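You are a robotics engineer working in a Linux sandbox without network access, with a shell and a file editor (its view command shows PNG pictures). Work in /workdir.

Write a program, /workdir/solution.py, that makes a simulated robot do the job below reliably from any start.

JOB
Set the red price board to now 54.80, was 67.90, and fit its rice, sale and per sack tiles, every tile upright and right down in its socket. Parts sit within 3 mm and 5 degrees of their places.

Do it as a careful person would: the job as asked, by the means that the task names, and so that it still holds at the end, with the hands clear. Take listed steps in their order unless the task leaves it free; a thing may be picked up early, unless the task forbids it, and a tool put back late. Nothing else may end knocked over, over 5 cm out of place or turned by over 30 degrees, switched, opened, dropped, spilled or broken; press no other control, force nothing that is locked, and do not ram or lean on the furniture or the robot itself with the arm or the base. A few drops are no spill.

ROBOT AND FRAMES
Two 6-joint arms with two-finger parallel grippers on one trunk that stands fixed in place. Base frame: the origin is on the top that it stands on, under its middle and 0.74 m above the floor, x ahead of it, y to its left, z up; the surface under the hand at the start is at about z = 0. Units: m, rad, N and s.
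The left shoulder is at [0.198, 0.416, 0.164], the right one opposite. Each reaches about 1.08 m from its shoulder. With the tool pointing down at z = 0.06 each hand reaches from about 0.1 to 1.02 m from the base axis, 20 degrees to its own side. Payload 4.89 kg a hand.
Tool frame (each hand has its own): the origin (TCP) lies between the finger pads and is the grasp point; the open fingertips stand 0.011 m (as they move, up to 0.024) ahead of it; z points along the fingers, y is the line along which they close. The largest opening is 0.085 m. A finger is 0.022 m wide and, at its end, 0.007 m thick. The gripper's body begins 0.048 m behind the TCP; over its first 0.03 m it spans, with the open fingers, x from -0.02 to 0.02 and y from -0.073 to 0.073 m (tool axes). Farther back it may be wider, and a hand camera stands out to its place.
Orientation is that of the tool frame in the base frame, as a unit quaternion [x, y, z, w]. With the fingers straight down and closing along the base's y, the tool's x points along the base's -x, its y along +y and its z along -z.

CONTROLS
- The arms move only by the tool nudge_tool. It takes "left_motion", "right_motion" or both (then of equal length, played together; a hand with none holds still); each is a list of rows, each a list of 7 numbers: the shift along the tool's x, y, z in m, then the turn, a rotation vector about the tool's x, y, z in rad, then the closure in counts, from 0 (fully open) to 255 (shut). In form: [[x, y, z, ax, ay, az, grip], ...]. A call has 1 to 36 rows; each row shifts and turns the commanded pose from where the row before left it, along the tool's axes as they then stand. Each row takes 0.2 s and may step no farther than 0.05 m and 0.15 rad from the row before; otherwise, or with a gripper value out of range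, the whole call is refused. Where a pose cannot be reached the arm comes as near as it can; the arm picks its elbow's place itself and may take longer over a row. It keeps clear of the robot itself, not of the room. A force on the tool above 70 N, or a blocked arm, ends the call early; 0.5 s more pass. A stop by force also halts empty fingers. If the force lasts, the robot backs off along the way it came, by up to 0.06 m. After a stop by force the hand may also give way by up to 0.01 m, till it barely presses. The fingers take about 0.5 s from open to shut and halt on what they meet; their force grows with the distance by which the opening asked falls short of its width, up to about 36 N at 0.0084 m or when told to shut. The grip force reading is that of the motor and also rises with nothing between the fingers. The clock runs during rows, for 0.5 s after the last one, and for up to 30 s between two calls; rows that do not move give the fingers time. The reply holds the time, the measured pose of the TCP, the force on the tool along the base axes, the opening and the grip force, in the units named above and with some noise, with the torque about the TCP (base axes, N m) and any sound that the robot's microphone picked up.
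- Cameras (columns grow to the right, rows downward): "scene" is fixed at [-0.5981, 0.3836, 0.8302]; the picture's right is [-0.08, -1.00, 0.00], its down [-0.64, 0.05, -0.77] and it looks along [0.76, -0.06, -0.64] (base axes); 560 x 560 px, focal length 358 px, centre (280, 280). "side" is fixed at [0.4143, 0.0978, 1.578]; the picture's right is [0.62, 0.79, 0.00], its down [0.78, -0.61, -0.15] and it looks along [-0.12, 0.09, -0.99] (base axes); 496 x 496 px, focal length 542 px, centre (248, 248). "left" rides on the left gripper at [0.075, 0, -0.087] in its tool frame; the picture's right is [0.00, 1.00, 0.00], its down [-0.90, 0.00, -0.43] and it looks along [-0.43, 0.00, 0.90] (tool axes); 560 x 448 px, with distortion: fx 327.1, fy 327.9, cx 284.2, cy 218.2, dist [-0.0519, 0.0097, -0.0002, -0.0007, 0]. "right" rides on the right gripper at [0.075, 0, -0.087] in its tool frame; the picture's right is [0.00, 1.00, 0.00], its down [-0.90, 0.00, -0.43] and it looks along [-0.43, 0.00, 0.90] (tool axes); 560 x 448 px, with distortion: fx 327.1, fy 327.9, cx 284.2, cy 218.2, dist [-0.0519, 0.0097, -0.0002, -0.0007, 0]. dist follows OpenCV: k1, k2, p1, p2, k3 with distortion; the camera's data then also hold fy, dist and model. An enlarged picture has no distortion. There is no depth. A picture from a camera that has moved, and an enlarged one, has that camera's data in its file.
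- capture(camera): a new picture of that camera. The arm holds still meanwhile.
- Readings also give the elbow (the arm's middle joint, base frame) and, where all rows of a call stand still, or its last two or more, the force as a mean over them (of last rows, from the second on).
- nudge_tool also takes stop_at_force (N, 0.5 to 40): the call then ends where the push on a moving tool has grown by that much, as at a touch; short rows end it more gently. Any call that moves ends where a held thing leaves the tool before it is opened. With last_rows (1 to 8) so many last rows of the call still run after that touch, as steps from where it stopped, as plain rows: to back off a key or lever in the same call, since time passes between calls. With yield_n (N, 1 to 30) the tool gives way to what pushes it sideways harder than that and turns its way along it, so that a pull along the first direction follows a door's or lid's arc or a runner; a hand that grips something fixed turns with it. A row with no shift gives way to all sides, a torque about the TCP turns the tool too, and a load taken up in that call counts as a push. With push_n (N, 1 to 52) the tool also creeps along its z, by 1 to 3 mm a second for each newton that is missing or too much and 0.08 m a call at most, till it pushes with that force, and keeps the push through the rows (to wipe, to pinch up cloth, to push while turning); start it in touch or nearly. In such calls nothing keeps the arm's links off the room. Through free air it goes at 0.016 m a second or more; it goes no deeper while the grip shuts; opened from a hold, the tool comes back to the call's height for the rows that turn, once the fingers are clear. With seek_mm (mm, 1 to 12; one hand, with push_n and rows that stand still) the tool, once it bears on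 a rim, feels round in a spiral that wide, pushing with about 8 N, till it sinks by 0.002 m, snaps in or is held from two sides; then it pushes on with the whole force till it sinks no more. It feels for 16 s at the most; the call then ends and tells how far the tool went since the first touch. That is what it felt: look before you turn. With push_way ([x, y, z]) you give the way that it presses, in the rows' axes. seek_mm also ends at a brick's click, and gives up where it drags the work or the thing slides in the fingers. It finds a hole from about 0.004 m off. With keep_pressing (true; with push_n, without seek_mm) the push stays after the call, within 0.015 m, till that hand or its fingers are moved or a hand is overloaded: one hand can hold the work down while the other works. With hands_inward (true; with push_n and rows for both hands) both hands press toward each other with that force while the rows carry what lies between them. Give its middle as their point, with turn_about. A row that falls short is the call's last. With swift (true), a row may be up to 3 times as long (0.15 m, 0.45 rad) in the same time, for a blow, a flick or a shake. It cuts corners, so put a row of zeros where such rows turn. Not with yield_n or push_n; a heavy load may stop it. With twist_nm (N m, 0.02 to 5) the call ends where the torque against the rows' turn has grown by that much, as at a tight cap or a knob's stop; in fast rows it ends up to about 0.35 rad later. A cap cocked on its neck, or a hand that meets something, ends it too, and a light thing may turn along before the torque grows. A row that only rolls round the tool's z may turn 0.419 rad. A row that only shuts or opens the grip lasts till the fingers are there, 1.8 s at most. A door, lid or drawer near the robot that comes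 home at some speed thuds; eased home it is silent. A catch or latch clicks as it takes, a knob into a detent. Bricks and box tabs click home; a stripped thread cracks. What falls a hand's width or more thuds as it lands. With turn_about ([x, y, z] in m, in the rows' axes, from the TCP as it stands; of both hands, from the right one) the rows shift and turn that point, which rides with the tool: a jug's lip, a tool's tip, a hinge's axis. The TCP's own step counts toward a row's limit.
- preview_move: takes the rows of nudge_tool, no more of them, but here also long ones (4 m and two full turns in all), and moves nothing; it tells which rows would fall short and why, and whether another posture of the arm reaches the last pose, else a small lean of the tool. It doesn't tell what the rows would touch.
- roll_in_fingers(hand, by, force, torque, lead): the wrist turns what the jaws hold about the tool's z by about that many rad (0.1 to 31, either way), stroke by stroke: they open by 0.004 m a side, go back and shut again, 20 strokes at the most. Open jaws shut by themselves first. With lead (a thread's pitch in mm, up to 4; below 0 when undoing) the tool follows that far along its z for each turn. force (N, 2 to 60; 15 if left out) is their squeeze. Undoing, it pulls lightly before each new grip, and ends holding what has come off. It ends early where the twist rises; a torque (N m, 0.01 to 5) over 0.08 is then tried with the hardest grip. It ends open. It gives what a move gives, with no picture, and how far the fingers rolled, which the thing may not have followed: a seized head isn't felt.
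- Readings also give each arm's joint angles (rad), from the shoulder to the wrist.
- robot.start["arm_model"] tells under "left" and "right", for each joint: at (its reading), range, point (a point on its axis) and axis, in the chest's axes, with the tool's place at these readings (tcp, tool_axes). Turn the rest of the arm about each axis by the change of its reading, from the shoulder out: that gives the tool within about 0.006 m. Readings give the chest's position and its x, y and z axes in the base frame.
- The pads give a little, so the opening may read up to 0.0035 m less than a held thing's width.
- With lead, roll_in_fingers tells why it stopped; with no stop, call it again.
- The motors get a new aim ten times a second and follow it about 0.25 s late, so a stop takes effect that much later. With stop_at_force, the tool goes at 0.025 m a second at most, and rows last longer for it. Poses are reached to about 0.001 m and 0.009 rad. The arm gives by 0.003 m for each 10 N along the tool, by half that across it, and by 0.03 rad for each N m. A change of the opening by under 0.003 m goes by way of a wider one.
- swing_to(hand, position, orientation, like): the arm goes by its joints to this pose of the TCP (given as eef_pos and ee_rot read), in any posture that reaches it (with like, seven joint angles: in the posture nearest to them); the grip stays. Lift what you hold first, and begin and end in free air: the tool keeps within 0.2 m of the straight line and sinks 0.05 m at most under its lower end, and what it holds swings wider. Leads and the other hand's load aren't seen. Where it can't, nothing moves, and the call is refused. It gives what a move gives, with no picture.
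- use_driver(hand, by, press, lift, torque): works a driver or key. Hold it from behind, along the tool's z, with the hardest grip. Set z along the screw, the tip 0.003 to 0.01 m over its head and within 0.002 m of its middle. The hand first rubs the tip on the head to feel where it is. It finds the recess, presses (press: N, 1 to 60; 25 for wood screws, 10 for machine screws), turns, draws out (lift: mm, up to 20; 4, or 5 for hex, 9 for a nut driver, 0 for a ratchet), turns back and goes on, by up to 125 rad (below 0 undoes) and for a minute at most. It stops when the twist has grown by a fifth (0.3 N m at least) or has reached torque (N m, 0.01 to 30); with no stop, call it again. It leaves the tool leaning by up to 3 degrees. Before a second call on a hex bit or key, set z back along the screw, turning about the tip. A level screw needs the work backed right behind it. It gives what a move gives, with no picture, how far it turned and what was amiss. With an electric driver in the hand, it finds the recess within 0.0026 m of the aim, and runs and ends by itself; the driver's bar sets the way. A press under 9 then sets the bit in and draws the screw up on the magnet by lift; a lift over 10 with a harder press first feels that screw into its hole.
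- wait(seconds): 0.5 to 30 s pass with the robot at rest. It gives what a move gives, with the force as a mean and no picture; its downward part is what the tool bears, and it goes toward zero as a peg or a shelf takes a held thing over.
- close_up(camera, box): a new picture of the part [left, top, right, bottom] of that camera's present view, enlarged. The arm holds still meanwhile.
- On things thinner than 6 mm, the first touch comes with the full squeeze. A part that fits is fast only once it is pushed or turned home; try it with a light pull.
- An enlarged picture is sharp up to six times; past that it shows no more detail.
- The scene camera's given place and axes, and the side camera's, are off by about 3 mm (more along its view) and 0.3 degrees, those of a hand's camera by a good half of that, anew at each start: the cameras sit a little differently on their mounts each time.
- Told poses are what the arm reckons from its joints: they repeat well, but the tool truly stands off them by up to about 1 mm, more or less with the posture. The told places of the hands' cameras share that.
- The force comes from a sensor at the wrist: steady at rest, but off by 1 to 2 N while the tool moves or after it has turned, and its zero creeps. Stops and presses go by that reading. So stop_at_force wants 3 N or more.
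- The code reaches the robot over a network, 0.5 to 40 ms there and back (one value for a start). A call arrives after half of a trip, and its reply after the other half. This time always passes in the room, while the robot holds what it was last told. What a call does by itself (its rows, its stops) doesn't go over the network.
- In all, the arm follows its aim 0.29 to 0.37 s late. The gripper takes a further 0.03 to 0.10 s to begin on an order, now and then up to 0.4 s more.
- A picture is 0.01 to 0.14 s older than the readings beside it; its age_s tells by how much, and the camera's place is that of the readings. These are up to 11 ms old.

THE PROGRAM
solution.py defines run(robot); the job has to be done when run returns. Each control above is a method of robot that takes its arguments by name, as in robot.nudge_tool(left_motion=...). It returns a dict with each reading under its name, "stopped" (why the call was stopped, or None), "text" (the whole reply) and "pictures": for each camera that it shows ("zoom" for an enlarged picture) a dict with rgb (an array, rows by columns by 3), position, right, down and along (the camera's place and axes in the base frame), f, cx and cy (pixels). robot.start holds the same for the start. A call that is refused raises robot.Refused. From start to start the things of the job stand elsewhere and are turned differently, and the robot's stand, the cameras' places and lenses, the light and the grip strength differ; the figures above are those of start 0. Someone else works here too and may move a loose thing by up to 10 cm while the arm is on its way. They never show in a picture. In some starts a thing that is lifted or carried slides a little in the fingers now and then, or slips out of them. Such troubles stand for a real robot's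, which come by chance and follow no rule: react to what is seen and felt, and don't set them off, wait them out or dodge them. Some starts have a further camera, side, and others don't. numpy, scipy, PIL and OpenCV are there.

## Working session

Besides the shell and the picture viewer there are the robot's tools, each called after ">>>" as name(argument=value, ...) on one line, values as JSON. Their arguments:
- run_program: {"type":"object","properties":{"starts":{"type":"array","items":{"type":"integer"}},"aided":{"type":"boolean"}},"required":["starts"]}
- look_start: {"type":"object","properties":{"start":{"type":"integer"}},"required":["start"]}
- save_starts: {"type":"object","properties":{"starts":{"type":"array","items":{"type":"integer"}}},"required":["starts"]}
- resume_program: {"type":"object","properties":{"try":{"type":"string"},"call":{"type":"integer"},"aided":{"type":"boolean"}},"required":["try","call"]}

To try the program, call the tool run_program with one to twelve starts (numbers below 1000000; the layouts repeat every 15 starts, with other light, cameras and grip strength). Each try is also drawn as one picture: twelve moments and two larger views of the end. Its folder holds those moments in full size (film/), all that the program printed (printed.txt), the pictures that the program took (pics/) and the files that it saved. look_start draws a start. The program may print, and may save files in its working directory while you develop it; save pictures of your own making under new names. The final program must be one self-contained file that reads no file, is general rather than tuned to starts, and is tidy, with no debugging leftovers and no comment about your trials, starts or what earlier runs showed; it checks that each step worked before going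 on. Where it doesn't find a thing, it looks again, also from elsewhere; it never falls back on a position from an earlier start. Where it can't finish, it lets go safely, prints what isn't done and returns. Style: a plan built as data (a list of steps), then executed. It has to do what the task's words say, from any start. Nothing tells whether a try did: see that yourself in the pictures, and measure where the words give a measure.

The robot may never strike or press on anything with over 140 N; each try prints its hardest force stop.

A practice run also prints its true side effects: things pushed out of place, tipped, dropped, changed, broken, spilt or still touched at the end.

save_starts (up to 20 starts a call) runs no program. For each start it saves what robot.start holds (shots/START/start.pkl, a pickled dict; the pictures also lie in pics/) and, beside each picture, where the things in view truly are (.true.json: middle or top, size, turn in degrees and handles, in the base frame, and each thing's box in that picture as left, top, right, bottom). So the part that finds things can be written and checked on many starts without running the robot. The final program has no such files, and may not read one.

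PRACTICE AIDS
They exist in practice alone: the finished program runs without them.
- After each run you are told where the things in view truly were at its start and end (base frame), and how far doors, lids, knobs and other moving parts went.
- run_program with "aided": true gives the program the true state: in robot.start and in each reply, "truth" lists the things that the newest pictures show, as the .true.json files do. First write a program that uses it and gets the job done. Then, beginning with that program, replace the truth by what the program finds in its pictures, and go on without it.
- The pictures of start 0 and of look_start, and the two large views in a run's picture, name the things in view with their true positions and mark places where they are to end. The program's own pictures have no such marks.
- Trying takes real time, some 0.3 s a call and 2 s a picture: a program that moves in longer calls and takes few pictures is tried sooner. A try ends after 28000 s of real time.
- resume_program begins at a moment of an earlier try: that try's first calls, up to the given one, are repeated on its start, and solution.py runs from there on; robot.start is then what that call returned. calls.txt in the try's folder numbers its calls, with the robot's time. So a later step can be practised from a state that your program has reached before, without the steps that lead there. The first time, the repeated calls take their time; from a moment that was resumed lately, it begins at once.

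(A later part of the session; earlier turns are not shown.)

```bash
cd /workdir && wc -l src/*.py && cat src/1_data.py src/2_geom.py
```

```text
  186 src/1_data.py
  110 src/2_geom.py
  417 src/3_vision.py
  361 src/4_plan.py
  123 src/5_act.py
  331 src/6_job.py
 1528 total
"""Set the red price board to now 54.80, was 67.90, and fit its rice, sale and per sack tiles.

The left arm does the work, guided by its hand camera. The board slopes towards that arm's foot, so
a tile is gripped with the tool leaning far enough for its socket to be in reach; a tile that cannot
be gripped like that where it lies is first laid on a free spot. Before a tile goes in, one picture
measures both the tile in the fingers and its socket.

Lengths are in metres and poses are 4 x 4 matrices. The frames of tiles and of the board lie in the
middle of their faces: x to the reader's right, y up the face, z out of it.
"""
from contextlib import suppress
from dataclasses import dataclass
from functools import lru_cache
from itertools import compress, cycle, islice, product
from typing import Callable

import cv2
import numpy as np
from numpy.linalg import inv, norm
from scipy import ndimage
from scipy.spatial.transform import Rotation, Slerp

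MM = 0.001
DEG = np.pi / 180

# ---------------------------------------------------------------------------------------------------
# The job and its parts
# ---------------------------------------------------------------------------------------------------

PRICE_NOW = "54.80"
PRICE_WAS = "67.90"

THICKNESS = 16 * MM
BOARD_SIZE = np.array([280, 210]) * MM
BOARD_HEIGHT = 58 * MM
BOARD_SLOPE = 20 * DEG
SOCKET_DEPTH = 6 * MM
SOCKET_PLAY = 0.7 * MM


@dataclass(frozen=True)
class Kind:
    """A sort of tile: size of its face, colours it may show, its prints and their finest detail."""
    name: str
    size: tuple
    colours: tuple
    marks: tuple
    grain: float
    is_round: bool = False


DIGITS = tuple("0123456789")
LARGE = Kind("large", (40 * MM, 56 * MM), ("yellow", "tan", "orange"), DIGITS, 1.4 * MM)
SMALL = Kind("small", (28 * MM, 40 * MM), ("white",), DIGITS, 1.0 * MM)
LONG = Kind("long", (140 * MM, 34 * MM), ("green",), ("rice",), 2.0 * MM)
ROUND = Kind("round", (42 * MM, 42 * MM), ("orange", "tan"), ("sale",), 0.7 * MM, is_round=True)
BLUE = Kind("blue", (32 * MM, 28 * MM), ("blue",), ("per sack",), 0.8 * MM)
KINDS = (LARGE, SMALL, LONG, ROUND, BLUE)


@dataclass(frozen=True)
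class Tile:
    kind: Kind
    mark: str

    def __str__(self):
        return f"{self.kind.name} '{self.mark}' tile"


def price_row(kind, price, columns, height):
    return {Tile(kind, digit): (x, height) for digit, x in zip(price.replace(".", ""), columns)}


# Middle of each tile's socket on the board (mm), in the order of the job.
SOCKETS = {
    **price_row(LARGE, PRICE_NOW, (-70, -14, 52, 108), 0),
    **price_row(SMALL, PRICE_WAS, (-76, -32, 22, 66), -72),
    Tile(LONG, "rice"): (-55, 73),
    Tile(ROUND, "sale"): (95, 73),
    Tile(BLUE, "per sack"): (111, -72),
}

# Colours as they look once the picture is balanced on the table's.
PALETTE = (
    ("table", (78, 95, 85)), ("white", (136, 138, 140)), ("yellow", (135, 114, 32)),
    ("orange", (123, 68, 30)), ("blue", (29, 48, 90)), ("green", (28, 59, 38)),
    ("red", (110, 30, 33)), ("red", (120, 62, 66)), ("tan", (112, 88, 60)), ("wall", (98, 98, 84)),
)


def arc(x, y, rx, ry, begin=0, end=360):
    return [(x + rx * np.cos(a), y + ry * np.sin(a)) for a in np.linspace(begin, end, 25) * DEG]


# Strokes of the digits on a large tile (mm, from the digit's middle). The height of that middle and
# the corners of the line under it are in shares of the face.
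STROKE_WIDTH = 4.5
DIGIT_RISE = 0.06
UNDERLINE = ((-0.35, -0.38), (0.35, -0.38), (0.35, -0.43), (-0.35, -0.43))
STROKES = {
    "0": [arc(0, 5.2, 11.2, 11.5, 0, 180) + arc(0, -5.2, 11.2, 11.5, 180, 360) + [(11.2, 5.2)]],
    "1": [[(-7, 9.6), (1.6, 16.8), (1.6, -16.8)]],
    "2": [arc(0, 7.2, 10.5, 9.6, 167, -35) + [(-11.2, -16.8), (11.2, -16.8)]],
    "3": [arc(-0.6, 9, 9.8, 7.8, 158, -90) + arc(-0.6, -7.7, 11.3, 9, 90, -155)],
    "4": [[(4.9, -16.8), (4.9, 16.8), (-11.2, -7.35), (11.2, -7.35)]],
    "5": [[(9, 16.8), (-7.9, 16.8), (-8.8, 1.9)] + arc(-0.6, -5.8, 11.5, 10.9, 135, -150)],
    "6": [arc(3.6, -1, 15.1, 17.8, 85, 180), arc(0, -6.1, 11.2, 10.6)],
    "7": [[(-11.2, 16.8), (11.2, 16.8), (-3.9, -16.8)]],
    "8": [arc(0, 9, 9.1, 7.8), arc(0, -7.85, 11.1, 8.9)],
    "9": [arc(-3.6, 1, 15.1, 17.8, 265, 360), arc(0, 6.1, 11.2, 10.6)],
}

# Lettering of the other tiles, centred on the face: size of a dot (mm) and the dots.
DOT_SHADES = ".:-+*#"
LETTERING = {
    "rice": (1.4, """
        ......................................................................................
        .....-#-.............#*...............................................................
        .....-#+.........:+..#*..+:...........................................................
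        .....+#-.........*#:.#*.-#+..........-###*:*#::*##-:####....:#*.+##*:...-#+...........
        .....+#-.........-#*.#*.*#:..........+####-*#:*####:####...-###:####*...-#*:--.--:--..
        :----*#+----:.....*#:#*-#+...........+#++#+*#-##:##-##::...+*##-#*-##...-#*+#+:####*..
        +###########+.....:-.#*.-:...........+#++#+*#-##:##-##......-##+#*:##...-#**#--#*+#*..
        -++++*#*++++:..:-----##-----:........+####-*#-##::-:##**....-##+#*:##...-####.-#*-#*..
        .....+#*.......+############-........+####:*#-##:..:####....-##+#*:##...-###*.-#*-#*..
        .....*##-......-+++*####++++:........+#++#-*#-##:*#-##::....-##+#*:##...-####.-#*-#*..
        ....-###*.........:#####*............+#++#-*#-##:##-##......-##+#*:##...-#*##:-#*+#*..
        ....*#:*#:........*#+#**#*...........+#++#+*#-##+##-##+-....-##-##+##...-#*+#+:####*..
        ...-#*.-#+.......*#*.#*.*#+..........+#++#+*#-+###*:####:...-##:####+...-#*-##.-++#*..
        ..:*#:..##:.....+#*..#*.:*#+.........-+--+-++:.+*+::++++:...:++.:+*+....:+-.++:+-*#*..
        .:##+...+##:...-##:..#*..:##-.................................................-####:..
        :##+.....+##-..:*:...#*...:#-...................................................::....
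        *#+.......-##:.......#*...............................................................
        :-.........:+........::...............................................................
    """),
    "sale": (0.8, """
        ....................................
        ..-*##*:...+*****:..***:....******+.
        .+######:..*#####-.:###-....######*.
        .#######+..*#####-.:###-....######*.
        -###-*##*..######+.:###-....###*+++.
        -###.+###..###*##+.:###-....###-....
        :###+::::.:###+##*.:###-....###-....
        .####+....:###-##*.:###-...:###+....
        .-####+...-##*-##*.:###-...:######*.
        ..-####+..+##*:###.:###-...:######*.
        ...-####-.+##+:###.:###-...:######*.
        .::.-###*.*##+:###::###-...:###+:::.
        -###.*###.*##+:###::###-...:###-....
        -###.-###.*#######-:###-...:###-....
        -###.-###.########-:###-...:###-....
        :###*###*:###**###+:###+---:####***.
        .#######+:###:.*##+:######*:#######.
        .:#####*.-###..+##*:######*:#######.
        ..:-++-..:---..:++-:++++++-.+++++++.
        ....................................
    """),
    "per sack": (0.8, """
        ...:+++:.+++--+++:....
        ...-####:###++###*....
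        ...-#+*#-#*-:+#+##....
        ...-#++#-#*..+#-*#....
        ...-#**#-###++###*....
        ...-###*:###-+#*#*....
        ...-#+:.:#*..+#-##....
        ...-#+..:#*..+#-##....
        ...-#+..:##*++#-##....
        ...-#+..:###*+#-**....
        ......................
        ......................
        ......................
        ......................
        ......................
        .-++:.-++-..++-.-+:++.
        :###*.+##*.+###++#-#*.
        -#+*#:*##*.*#-#*+#+#+.
        -#*::.*#*#.*#:#*+###:.
        .*#*..#**#.*#.::+###..
        ..*#*.#*+#:*#.::+###:.
        :+-*#-#*+#:*#:#*+#*#-.
        -#-*#-####-*#:#*+#+#+.
        :####-#++#-*###*+#-##.
        .+##--#-:#-:*#*:+#:*#:
        ......................
    """),
}


# ---------------------------------------------------------------------------------------------------
# Geometry
# ---------------------------------------------------------------------------------------------------

def frame(axes, origin):
    pose = np.eye(4)
    pose[:3, :3], pose[:3, 3] = axes, origin
    return pose


def shift(x=0.0, y=0.0, z=0.0):
    return frame(np.eye(3), (x, y, z))


def turn(x=0.0, y=0.0, z=0.0):
    return frame(cv2.Rodrigues(np.array([x, y, z], float))[0], (0, 0, 0))


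def moved_by(step):
    """The pose that a shift and a rotation vector, six numbers in all, lead to."""
    return shift(*step[:3]) @ turn(*step[3:])


def step_between(here, there):
    """Shift and rotation vector from one pose to another, along the axes of the first."""
    change = inv(here) @ there
    return np.r_[change[:3, 3], Rotation.from_matrix(change[:3, :3]).as_rotvec()]


def yaw_of(pose):
    return np.arctan2(pose[1, 0], pose[0, 0])


def is_near(here, there, distance, angle):
    step = step_between(here, there)
    return norm(step[:3]) <= distance and norm(step[3:]) <= angle


def place(pose, points):
    """Points given in the frame of a pose, in the frame that the pose is given in."""
    return np.asarray(points) @ pose[:3, :3].T + pose[:3, 3]


def lattice(xs, ys, zs):
    return np.array(list(product(xs, ys, zs)), float)


def dot(a, b):
    return np.sum(a * b, axis=-1)


def wrapped(angle):
    return (angle + np.pi) % (2 * np.pi) - np.pi


def outline(size, is_round=False, spacing=2 * MM):
    """Points round a rectangle or a circle in the plane z = 0, and their outward normals."""
    half = np.array(size) / 2
    if is_round:
        angles = np.arange(0, 2 * np.pi, spacing / half[0])
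        normals = np.c_[np.cos(angles), np.sin(angles), 0 * angles]
        return normals * half[0], normals
    points, normals = [], []
    for across, side in product((0, 1), (-1, 1)):
        reach = half[1 - across] - 2 * MM
        for along in np.linspace(-reach, reach, int(2 * reach / spacing) + 2):
            normals.append(side * np.eye(3)[across])
            points.append(normals[-1] * half[across] + along * np.eye(3)[1 - across])
    return np.array(points), np.array(normals)


def segment_distance(points, begin, end):
    away, span = points - begin, np.subtract(end, begin)
    return norm(away - np.clip(dot(away, span) / dot(span, span), 0, 1)[..., None] * span, axis=-1)


def box_distance(points, size):
    """Signed distance from a box that is centred on the origin."""
    beyond = np.abs(points) - np.asarray(size) / 2
    return norm(np.maximum(beyond, 0), axis=-1) + np.minimum(beyond.max(axis=-1), 0)


def resampled(poses, step, angle, eased=False):
    """The path through some poses in even steps of at most this length and angle, ends included."""
    poses = np.asarray(poses)
    rotations = Rotation.from_matrix(poses[:, :3, :3])
    lengths = norm(np.diff(poses[:, :3, 3], axis=0), axis=1)
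    angles = (rotations[:-1].inv() * rotations[1:]).magnitude()
    marks = np.r_[0, np.cumsum(np.maximum(lengths / step, angles / angle) + 1e-6)]
    strides = np.ones(int(np.ceil(marks[-1])))
    if eased:
        strides = np.r_[0.3, 0.6, strides[1:], 0.6, 0.3]
    at = np.minimum(np.r_[0, np.cumsum(strides)] / strides.sum(), 1) * marks[-1]
    path = np.tile(np.eye(4), (len(at), 1, 1))
    path[:, :3, :3] = Slerp(marks, rotations)(at).as_matrix()
    for axis in range(3):
        path[:, axis, 3] = np.interp(at, marks, poses[:, axis, 3])
    return path


def board_at(x, y, yaw):
    return shift(x, y, BOARD_HEIGHT) @ turn(z=yaw) @ turn(x=BOARD_SLOPE)


def seat_of(tile, board):
    """The pose of a tile that is right down in its socket."""
    x, y = SOCKETS[tile]
    return board @ shift(x * MM, y * MM, THICKNESS - SOCKET_DEPTH)
```

```bash
cd /workdir && cat src/3_vision.py
```

```text
# ---------------------------------------------------------------------------------------------------
# Seeing
# ---------------------------------------------------------------------------------------------------

FAINT_MATCH, SURE_MATCH = 0.75, 0.88


class View:
    """A picture with its camera. `mount` is how the camera sits off the place that is told."""

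    def __init__(self, picture, mount, balance):
        axes = np.column_stack([picture["right"], picture["down"], picture["along"]])
        self.told = frame(Rotation.from_matrix(axes).as_matrix(), picture["position"])
        self.pose = self.told @ mount
        self.focal = np.array([picture["f"], picture.get("fy", picture["f"])])
        self.centre = np.array([picture["cx"], picture["cy"]]) - 0.5
        self.radial = np.asarray(picture.get("dist", (0, 0)))[:2]
        self.rgb = np.float32(np.asarray(picture["rgb"]) * balance)

    def project(self, points):
        local = place(inv(self.pose), points)
        flat = np.clip(local[..., :2] / np.maximum(local[..., 2:], 1e-6), -2, 2)
        square = dot(flat, flat)[..., None]
        return flat * (1 + square * (self.radial[0] + square * self.radial[1])) * self.focal + self.centre

    def sample(self, points, blur=0.0):
        """The colours at some points; NaN outside the picture."""
        pixels = np.float32(self.project(points))
        colours = cv2.remap(blurred(self.rgb, blur), pixels.reshape(len(pixels), -1, 2), None, cv2.INTER_LINEAR,
                            borderValue=(np.nan,) * 3)
        return colours.reshape(*pixels.shape[:-1], 3)

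    def pixel_size(self, point):
        return norm(point - self.pose[:3, 3]) / self.focal[0]

    def flattened(self, plane, shape, cell):
        """The plane round a pose as seen from straight above, in (rows, columns) square cells."""
        rows, columns = np.indices(shape)
        points = place(plane, cell_points(rows, columns, shape, cell))
        return self.sample(points, blur=min(4.0, 0.4 * cell / self.pixel_size(plane[:3, 3])))

    def brightness(self, plane, shape, cell):
        return np.nan_to_num(self.flattened(plane, shape, cell)[..., 1])

    def span(self, plane, limit=0.55):
        """Lower and upper corner of the part of a plane that the picture shows, in its frame."""
        camera = inv(plane) @ self.pose
        height, width = self.rgb.shape[:2]
        rays = (lattice((0, width), (0, height), (1,)) - [*self.centre, 0]) / [*self.focal, 1]
        rays = rays @ camera[:3, :3].T
        away = np.clip(rays[:, :2] * camera[2, 3] / np.maximum(-rays[:, 2:], 1e-3), -limit, limit)
        return camera[:2, 3] + away.min(axis=0), camera[:2, 3] + away.max(axis=0)


def cell_points(rows, columns, shape, cell):
    x, y = (columns - (shape[1] - 1) / 2) * cell, ((shape[0] - 1) / 2 - rows) * cell
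    return np.stack([x, y, 0 * x], axis=-1)


def blurred(image, blur):
    return cv2.GaussianBlur(image, (0, 0), blur) if blur > 0.3 else image


def hue_of(rgb):
    logs = np.log(np.asarray(rgb, np.float32) + 6)
    return logs - logs.mean(axis=-1, keepdims=True)


def colour_names(rgb):
    """The palette's name for each colour, with 'dark' for grey things and '' for what isn't seen."""
    hues, swatches = hue_of(np.nan_to_num(rgb)), hue_of([colour for _, colour in PALETTE])
    nearest = np.argmin(dot(swatches, swatches) - 2 * hues @ swatches.T, axis=-1)
    names = np.array([name for name, _ in PALETTE])[nearest]
    darkest = np.select([names == "white", names == "table"], [62, 45], 22)
    names[rgb.max(axis=-1) < darkest] = "dark"
    names[np.isnan(rgb[..., 1])] = ""
    return names


def colour_balance(views):
    """Gains for red, green and blue that give the table its colour in the palette."""
    table = np.array(PALETTE[0][1])
    colours = np.vstack([cv2.resize(view.rgb, (70, 56), interpolation=cv2.INTER_AREA).reshape(-1, 3)
                         for view in views])
    hues = hue_of(colours)
    guesses = hues[(norm(hues - hue_of(table), axis=1) < 0.25) & (colours[:, 1] > np.median(colours[:, 1]))]
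    support = max((norm(hues - guess, axis=1) < 0.04 for guess in guesses[::50]), key=colours[:, 1].dot)
    return table / np.median(colours[support], axis=0)


@lru_cache(maxsize=None)
def face_picture(tile, cell):
    """A tile's print as bright (above 0) or dark (below 0) marks, and a mask of its face."""
    fine = 0.1
    width, height = (round(side / MM / fine) for side in tile.kind.size)
    ink, face = np.zeros((height, width), np.float32), np.ones((height, width), np.float32)
    if tile.mark in LETTERING:
        pitch, drawing = LETTERING[tile.mark]
        dots = np.float32([[DOT_SHADES.index(sign) for sign in line] for line in drawing.split()])
        dots = cv2.resize(dots / dots.max(), None, fx=pitch / fine, fy=pitch / fine)
        top, left = (height - dots.shape[0]) // 2, (width - dots.shape[1]) // 2
        ink[top:top + dots.shape[0], left:left + dots.shape[1]] = dots
    else:
        def pixels(points):
            return np.int32(np.round(16 * (points * [1, -1] + [(width - 1) / 2, (height - 1) / 2])))
        scale = width * MM / LARGE.size[0]
        strokes = [pixels(np.array(line) * scale + [0, DIGIT_RISE * height]) for line in STROKES[tile.mark]]
        cv2.polylines(ink, strokes, False, -1, round(STROKE_WIDTH * scale), shift=4)
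        cv2.fillPoly(ink, [pixels(np.array(UNDERLINE) * [width, height])], -1, shift=4)
    if tile.kind.is_round:
        face = cv2.circle(0 * face, (width // 2, height // 2), width // 2, 1, -1)
    size = tuple(round(side / cell) for side in tile.kind.size)
    return tuple(cv2.resize(image, size, interpolation=cv2.INTER_AREA) for image in (ink, face))


@lru_cache(maxsize=None)
def print_bank(kind):
    """Angles, normalised prints (mark, angle, cell), masks (angle, cell) and the side of a patch."""
    side = 2 * int((kind.size[0] if kind.is_round else np.hypot(*kind.size)) / kind.grain / 2) + 1
    angles = np.arange(0, 360, 4 if kind == LONG else 6)

    def turned(image, angle):
        middle = (np.array(image.shape[::-1]) - 1) / 2
        warp = cv2.getRotationMatrix2D(tuple(middle), float(angle), 1)
        warp[:, 2] += side // 2 - middle
        return cv2.GaussianBlur(cv2.warpAffine(image, warp, (side, side)), (0, 0), 1.2,
                                borderType=cv2.BORDER_CONSTANT).ravel()

    faces = [face_picture(Tile(kind, mark), kind.grain) for mark in kind.marks]
    masks = np.float32([turned(faces[0][1], angle) > 0.93 for angle in angles])
    prints = np.float32([[turned(ink, angle) for angle in angles] for ink, _ in faces])
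    prints = (prints - (dot(prints, masks) / masks.sum(axis=1))[..., None]) * masks
    return angles * DEG, prints / norm(prints, axis=-1, keepdims=True), masks, side


@dataclass
class Sighting:
    tile: Tile
    pose: np.ndarray
    match: float


def print_candidates(view, kind, plane, least=0.6):
    """Places in a plane that look like faces of this kind, each with its best readings."""
    angles, prints, masks, side = print_bank(kind)
    low, high = view.span(plane)
    plane = plane @ shift(*(low + high) / 2)
    shape = tuple(np.maximum(np.int32((high - low)[::-1] / (2 * kind.grain)), 1))
    own = np.float32(np.isin(colour_names(view.flattened(plane, shape, 2 * kind.grain)), kind.colours))
    blobs, _ = ndimage.label(ndimage.uniform_filter(own, int(0.45 * min(kind.size) / kind.grain)) > 0.3)
    found = []
    for number, box in enumerate(ndimage.find_objects(blobs), 1):
        rows, columns = np.nonzero(blobs[box] == number)
        if len(rows) > 6000:
            continue
        middle = [(part.start + part.stop - 1) / 2 for part in box]
        local = plane @ shift(*cell_points(*np.array(middle), shape, 2 * kind.grain))
        extent = tuple(2 * (part.stop - part.start - 1) + side for part in box)
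        grey = blurred(view.brightness(local, extent, kind.grain), 1)
        patches = np.lib.stride_tricks.sliding_window_view(grey, (side, side))[2 * rows, 2 * columns]
        patches = patches.reshape(len(rows), -1)
        spread = patches ** 2 @ masks.T - (patches @ masks.T) ** 2 / masks.sum(axis=1)
        scores = (patches @ prints.reshape(-1, side * side).T).reshape(len(rows), -1, len(angles))
        scores /= np.sqrt(np.maximum(spread, 0) + 4 * masks.sum(axis=1))[:, None]
        points = cell_points(2 * rows + side // 2, 2 * columns + side // 2, extent, kind.grain)
        best = scores.max(axis=(1, 2))
        while best.max() > least:
            near = (norm(points - points[best.argmax()], axis=1) < 0.8 * min(kind.size)) & (best > 0)
            rivals, readings = scores[near], []
            while len(readings) < 3 and rivals.max() > best.max() - 0.2:
                at, mark, angle = np.unravel_index(rivals.argmax(), rivals.shape)
                pose = local @ shift(*points[near][at]) @ turn(z=angles[angle])
                readings.append(Sighting(Tile(kind, kind.marks[mark]), pose, rivals.max()))
                rivals[:, mark, np.abs(wrapped(angles - angles[angle])) < 30 * DEG] = -1
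            found.append(readings)
            best[near] = -1
    return found


def inner_print(tile, cell):
    """A tile's print without the rim of its face."""
    ink = face_picture(tile, cell)[0]
    rim = np.int32(np.array((11.5, 5.5) if tile.kind.is_round else (2, 2)) * MM / cell)
    return ink[rim[0]:-rim[0], rim[1]:-rim[1]].copy()


def best_warp(pattern, picture, motion):
    """How well a pattern can be laid on the middle of a picture, and the 3 x 3 warp that does it."""
    warp = np.eye(3, dtype=np.float32)
    warp[:2, 2] = np.subtract(picture.shape, pattern.shape)[::-1] / 2
    rows = 3 if motion == cv2.MOTION_HOMOGRAPHY else 2
    criteria = (cv2.TERM_CRITERIA_COUNT | cv2.TERM_CRITERIA_EPS, 40, 1e-5)
    try:
        match, warp[:rows] = cv2.findTransformECC(pattern, picture, warp[:rows].copy(), motion, criteria)
    except cv2.error:
        match = 0.0
    return match, warp


def aligned_print(view, tile, pose):
    """Slide and turn a tile's print in its plane until it lies best on the picture."""
    cell = tile.kind.grain / 2
    ink = inner_print(tile, cell)
    grey = view.brightness(pose, np.add(ink.shape, 24), cell)
    match, warp = best_warp(ink, grey, cv2.MOTION_EUCLIDEAN)
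    column, row, _ = warp @ [(ink.shape[1] - 1) / 2, (ink.shape[0] - 1) / 2, 1]
    change = shift(*cell_points(row, column, grey.shape, cell)) @ turn(z=np.arctan2(warp[0, 1], warp[0, 0]))
    return Sighting(tile, pose @ change, match)


def read_tiles(view, kind, plane):
    """The tiles of a kind whose faces lie in a plane."""
    best = [max((aligned_print(view, one.tile, one.pose) for one in readings), key=lambda one: one.match)
            for readings in print_candidates(view, kind, plane)]
    return [one for one in best if one.match > FAINT_MATCH]


def tiles_in(view, board):
    """All tiles in a picture that lie face up on the table or on the board."""
    def is_over_board(pose):
        eye, point = place(inv(board), [view.pose[:3, 3], pose[:3, 3]])
        hit = eye + (point - eye) * (eye[2] - THICKNESS / 2) / (eye[2] - point[2])
        return box_distance(hit[:2], BOARD_SIZE) < 0

    levels = ((shift(z=THICKNESS), False), (board @ shift(z=THICKNESS - SOCKET_DEPTH / 2), True))
    return [one for (plane, on_board), kind in product(levels, KINDS) for one in read_tiles(view, kind, plane)
            if is_over_board(one.pose) == on_board]


@dataclass
class Edges:
    """Edges found in a picture: rays in the camera's frame, with the model's points and normals."""
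    rays: np.ndarray
    points: np.ndarray
    normals: np.ndarray

    def misses(self, camera):
        """How far each ray passes outside its edge, with the camera's pose in the model's frame."""
        rays = self.rays @ camera[:3, :3].T
        eye = camera[:3, 3] - self.points
        return dot(eye - rays * eye[:, 2:] / rays[:, 2:], self.normals)


def find_edges(view, pose, points, normals, reach, signal):
    """Search along each normal for the first clear rise of `signal`, a function of the colours."""
    pixel = view.pixel_size(pose[:3, 3])
    step, margin = max(pixel / 3, reach / 25), 8
    across = np.arange(-int(reach / step) - margin, int(reach / step) + margin + 1) * step
    lines = points[:, None] + normals[:, None] * across[:, None]
    beside = np.cross(normals, [0, 0, 1])[:, None, None] * np.linspace(-MM, MM, 5)[:, None]
    colours = view.sample(place(pose, lines[:, :, None] + beside)).mean(axis=2)
    seen = np.isfinite(colours).all(axis=(1, 2))
    rise = ndimage.gaussian_filter1d(signal(np.nan_to_num(colours)), 2.5, axis=1, order=1)
    before, here, after = (rise[:, margin + k:k - margin] for k in (-1, 0, 1))
    peaks = (here > before) & (here >= after) & (here > np.maximum(0.45 * here.max(axis=1), 0.4)[:, None])
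    kept = np.nonzero(seen & peaks.any(axis=1))[0]
    at = kept, peaks[kept].argmax(axis=1)
    between = 0.5 * (after[at] - before[at]) / (2 * here[at] - before[at] - after[at])
    hits = points[kept] + normals[kept] * (across[at[1] + margin] + between * step)[:, None]
    return Edges(place(inv(view.pose) @ pose, hits), points[kept], normals[kept])


def robust_fit(misses, guess, doubt, tolerance):
    """The numbers that bring most `misses` within the tolerance; each is 0 give or take its doubt."""
    scaled = guess / doubt
    for _ in range(5):
        now = misses(scaled * doubt)
        slopes = np.column_stack([(misses((scaled + nudge) * doubt) - now) / 1e-3
                                  for nudge in 1e-3 * np.eye(len(doubt))])
        weighted = slopes.T / (tolerance ** 2 + now ** 2) / 4
        scaled = scaled - np.linalg.solve(weighted @ slopes + np.eye(len(doubt)), weighted @ now + scaled)
    return scaled * doubt


def print_contrast(view, tile, pose, shape, cell):
    """How much each cell round a tile's face stands out as ink, whatever shadows lie on it."""
    grey = blurred(view.brightness(pose, shape, cell), 1) + 2
    brush = cv2.getStructuringElement(cv2.MORPH_ELLIPSE, (2 * int(5 * MM / cell) + 1,) * 2)
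    ground = cv2.morphologyEx(grey, cv2.MORPH_OPEN if tile.mark in LETTERING else cv2.MORPH_CLOSE, brush)
    return np.float32(np.abs(grey / ground - 1))


def located_print(view, tile, pose, reach=20 * MM):
    """The place near a pose where a tile's print lies best without being turned."""
    cell = tile.kind.grain / 2
    ink = np.abs(inner_print(tile, cell))
    seen = np.minimum(print_contrast(view, tile, pose, np.add(ink.shape, 2 * int(reach / cell)), cell), 0.5)
    scores = cv2.matchTemplate(blurred(seen, 1.5), blurred(ink, 1.5), cv2.TM_CCOEFF_NORMED)
    best = cell_points(*np.unravel_index(scores.argmax(), scores.shape), scores.shape, cell)
    return Sighting(tile, pose @ shift(*best), scores.max())


def fit_tile(view, tile, guess, doubt):
    """A tile's pose in space from the size and the perspective of its print."""
    cell, change, border = tile.kind.grain / 4, np.zeros(6), 14
    ink = np.abs(inner_print(tile, cell))
    shape = np.add(ink.shape, 2 * border)
    probes = lattice((0.15, 0.5, 0.85), (0.15, 0.5, 0.85), (1,)) * [ink.shape[1], ink.shape[0], 1]
    probes, normals = np.tile(probes, (2, 1)), np.repeat(np.eye(3)[:2], len(probes), axis=0)
    points = cell_points(probes[:, 1], probes[:, 0], ink.shape, cell)
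    for blur in (4, 2, 1.5):
        pose = guess @ moved_by(change)
        contrast = print_contrast(view, tile, pose, shape, cell)
        full = np.percentile(contrast[border:-border, border:-border], 92) + 0.01
        seen = np.float32(np.clip(2 * contrast / full - 0.45, 0, 1))
        match, warp = best_warp(blurred(ink, blur), blurred(seen, blur), cv2.MOTION_HOMOGRAPHY)
        if match < 0.5:
            break
        columns, rows, depths = warp @ probes.T
        hits = cell_points(rows / depths, columns / depths, shape, cell)
        edges = Edges(place(inv(view.pose) @ pose, hits), points, normals)
        change = robust_fit(lambda step: edges.misses(inv(guess @ moved_by(step)) @ view.pose),
                            change, doubt, 0.04 * MM)
    return Sighting(tile, guess @ moved_by(change), match)


def measure_tile(view, tile, expected, doubt):
    """The pose of a tile that is about where it is expected, or None."""
    for yaw in (0, 15, -15, 30, -30):
        guess = located_print(view, tile, expected @ turn(z=yaw * DEG))
        fitted = fit_tile(view, tile, guess.pose, doubt)
        DEBUG("  fit", expected, fitted.pose, guess.match, fitted.match)
        if fitted.match > SURE_MATCH:
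            return fitted.pose
    return None


def socket_outline(tile):
    points, normals = outline(np.array(tile.kind.size) + 2 * SOCKET_PLAY, tile.kind.is_round)
    return points + np.array([*SOCKETS[tile], 0]) * MM, normals


def board_edges(view, board, empty, reach):
    """The rims of the empty sockets and the border of the board; the normals point onto its face."""
    border, outward = outline(BOARD_SIZE, spacing=4 * MM)
    points, normals = (np.vstack(part) for part in zip((border, -outward), *map(socket_outline, empty)))
    is_border = (np.arange(len(points)) < len(border))[:, None]

    def signal(rgb):
        is_red = (rgb[..., 0] > 1.25 * rgb[..., 1]) & (rgb[..., 2] + 6 > 0.7 * rgb[..., 1])
        in_sight = is_red[:, -1:] & (is_border | (is_red.mean(axis=1, keepdims=True) > 0.9))
        return in_sight * np.where(is_border, rgb[..., 0] - rgb[..., 1], rgb[..., 0])

    return find_edges(view, board, points, normals, reach, signal)


def fit_socket(view, board, empty, tile):
    """The board's pose as one picture shows it, and the share of a socket's rim that was found."""
    doubt = np.array([3 * MM, 3 * MM, 0.6 * MM, 0.15 * DEG, 0.15 * DEG, 1 * DEG])
    level = board @ turn(x=-BOARD_SLOPE)
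    change = np.zeros(6)

    def board_after(step):
        return level @ moved_by(step) @ turn(x=BOARD_SLOPE)

    for reach in (4 * MM, 2 * MM, 1 * MM):
        edges = board_edges(view, board_after(change), empty, reach)

        def misses(step):
            return edges.misses(inv(board_after(step)) @ view.pose)

        change = robust_fit(misses, change, doubt, reach / 6)
    rim = box_distance(edges.points[:, :2] - np.array(SOCKETS[tile]) * MM, tile.kind.size) < 2 * MM
    found = np.sum(rim & (np.abs(misses(change)) < 0.4 * MM))
    return board_after(change), found / len(socket_outline(tile)[0])


def spot_board(views):
    """The rough pose of the board from the red in some pictures, or None."""
    plane, shape, cell = shift(0.3, 0.4, BOARD_HEIGHT), (240, 200), 6 * MM
    names = np.array([colour_names(view.flattened(plane, shape, cell)) for view in views])
    share = (names == "red").sum(axis=0) / (np.isin(names, ("red", "table")).sum(axis=0) + 0.5)
    is_table = np.float32((names == "table").any(axis=0))
    likeness = ndimage.uniform_filter(share, 40) * ndimage.uniform_filter(is_table, 80)
    if likeness.max() < 0.1:
        return None
    x, y, _ = place(plane, cell_points(*np.unravel_index(likeness.argmax(), shape), shape, cell))
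    border, outward = outline(BOARD_SIZE, spacing=25 * MM)
    probes = np.vstack([border + outward * away * MM for away in (-20, -8, -3, 3, 8, 20)])
    signs = np.repeat([1, 1, 1, -1, -1, -1], len(border))
    votes = [np.float32(part == "red") - np.float32(part == "table")
             for part in (colour_names(view.rgb) for view in views)]
    best = np.array([x, y, 0])
    for step, yaws in ((12 * MM, np.arange(0, 360, 8)), (4 * MM, np.arange(-9, 10, 3)),
                       (1.5 * MM, np.arange(-3, 4))):
        trials = best + lattice(np.arange(-3, 4) * step, np.arange(-3, 4) * step, yaws * DEG)
        points = np.array([place(board_at(*trial), probes) for trial in trials])
        score = sum(cv2.remap(vote, np.float32(view.project(points)), None, cv2.INTER_LINEAR) @ signs
                    for view, vote in zip(views, votes))
        best = trials[score.argmax()]
    return board_at(*best)


def fit_board_and_mount(views, rough, empty):
    """The board's pose and the camera's mount that suit pictures from several sides, and how well."""
    doubt = np.array([20 * MM, 20 * MM, 5 * DEG, 2 * MM, 2 * MM, 3 * MM, 0.3 * DEG, 0.3 * DEG, 0.3 * DEG])
    values = np.zeros(9)

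    def poses(numbers):
        return board_at(*numbers[:3] + [*rough[:2, 3], yaw_of(rough)]), moved_by(numbers[3:])

    for reach in np.array([9, 7, 4, 2.5, 1.5]) * MM:
        board, mount = poses(values)
        for view in views:
            view.pose = view.told @ mount
        found = [board_edges(view, board, empty, reach) for view in views]

        def misses(numbers):
            board, mount = poses(numbers)
            return np.concatenate([edges.misses(inv(board) @ view.told @ mount)
                                   for view, edges in zip(views, found)])

        values = robust_fit(misses, values, doubt, reach / 4)
    expected = len(outline(BOARD_SIZE, spacing=4 * MM)[0]) + sum(len(socket_outline(t)[0]) for t in empty)
    return *poses(values), np.sum(np.abs(misses(values)) < 0.8 * MM) / (expected * len(views))
```

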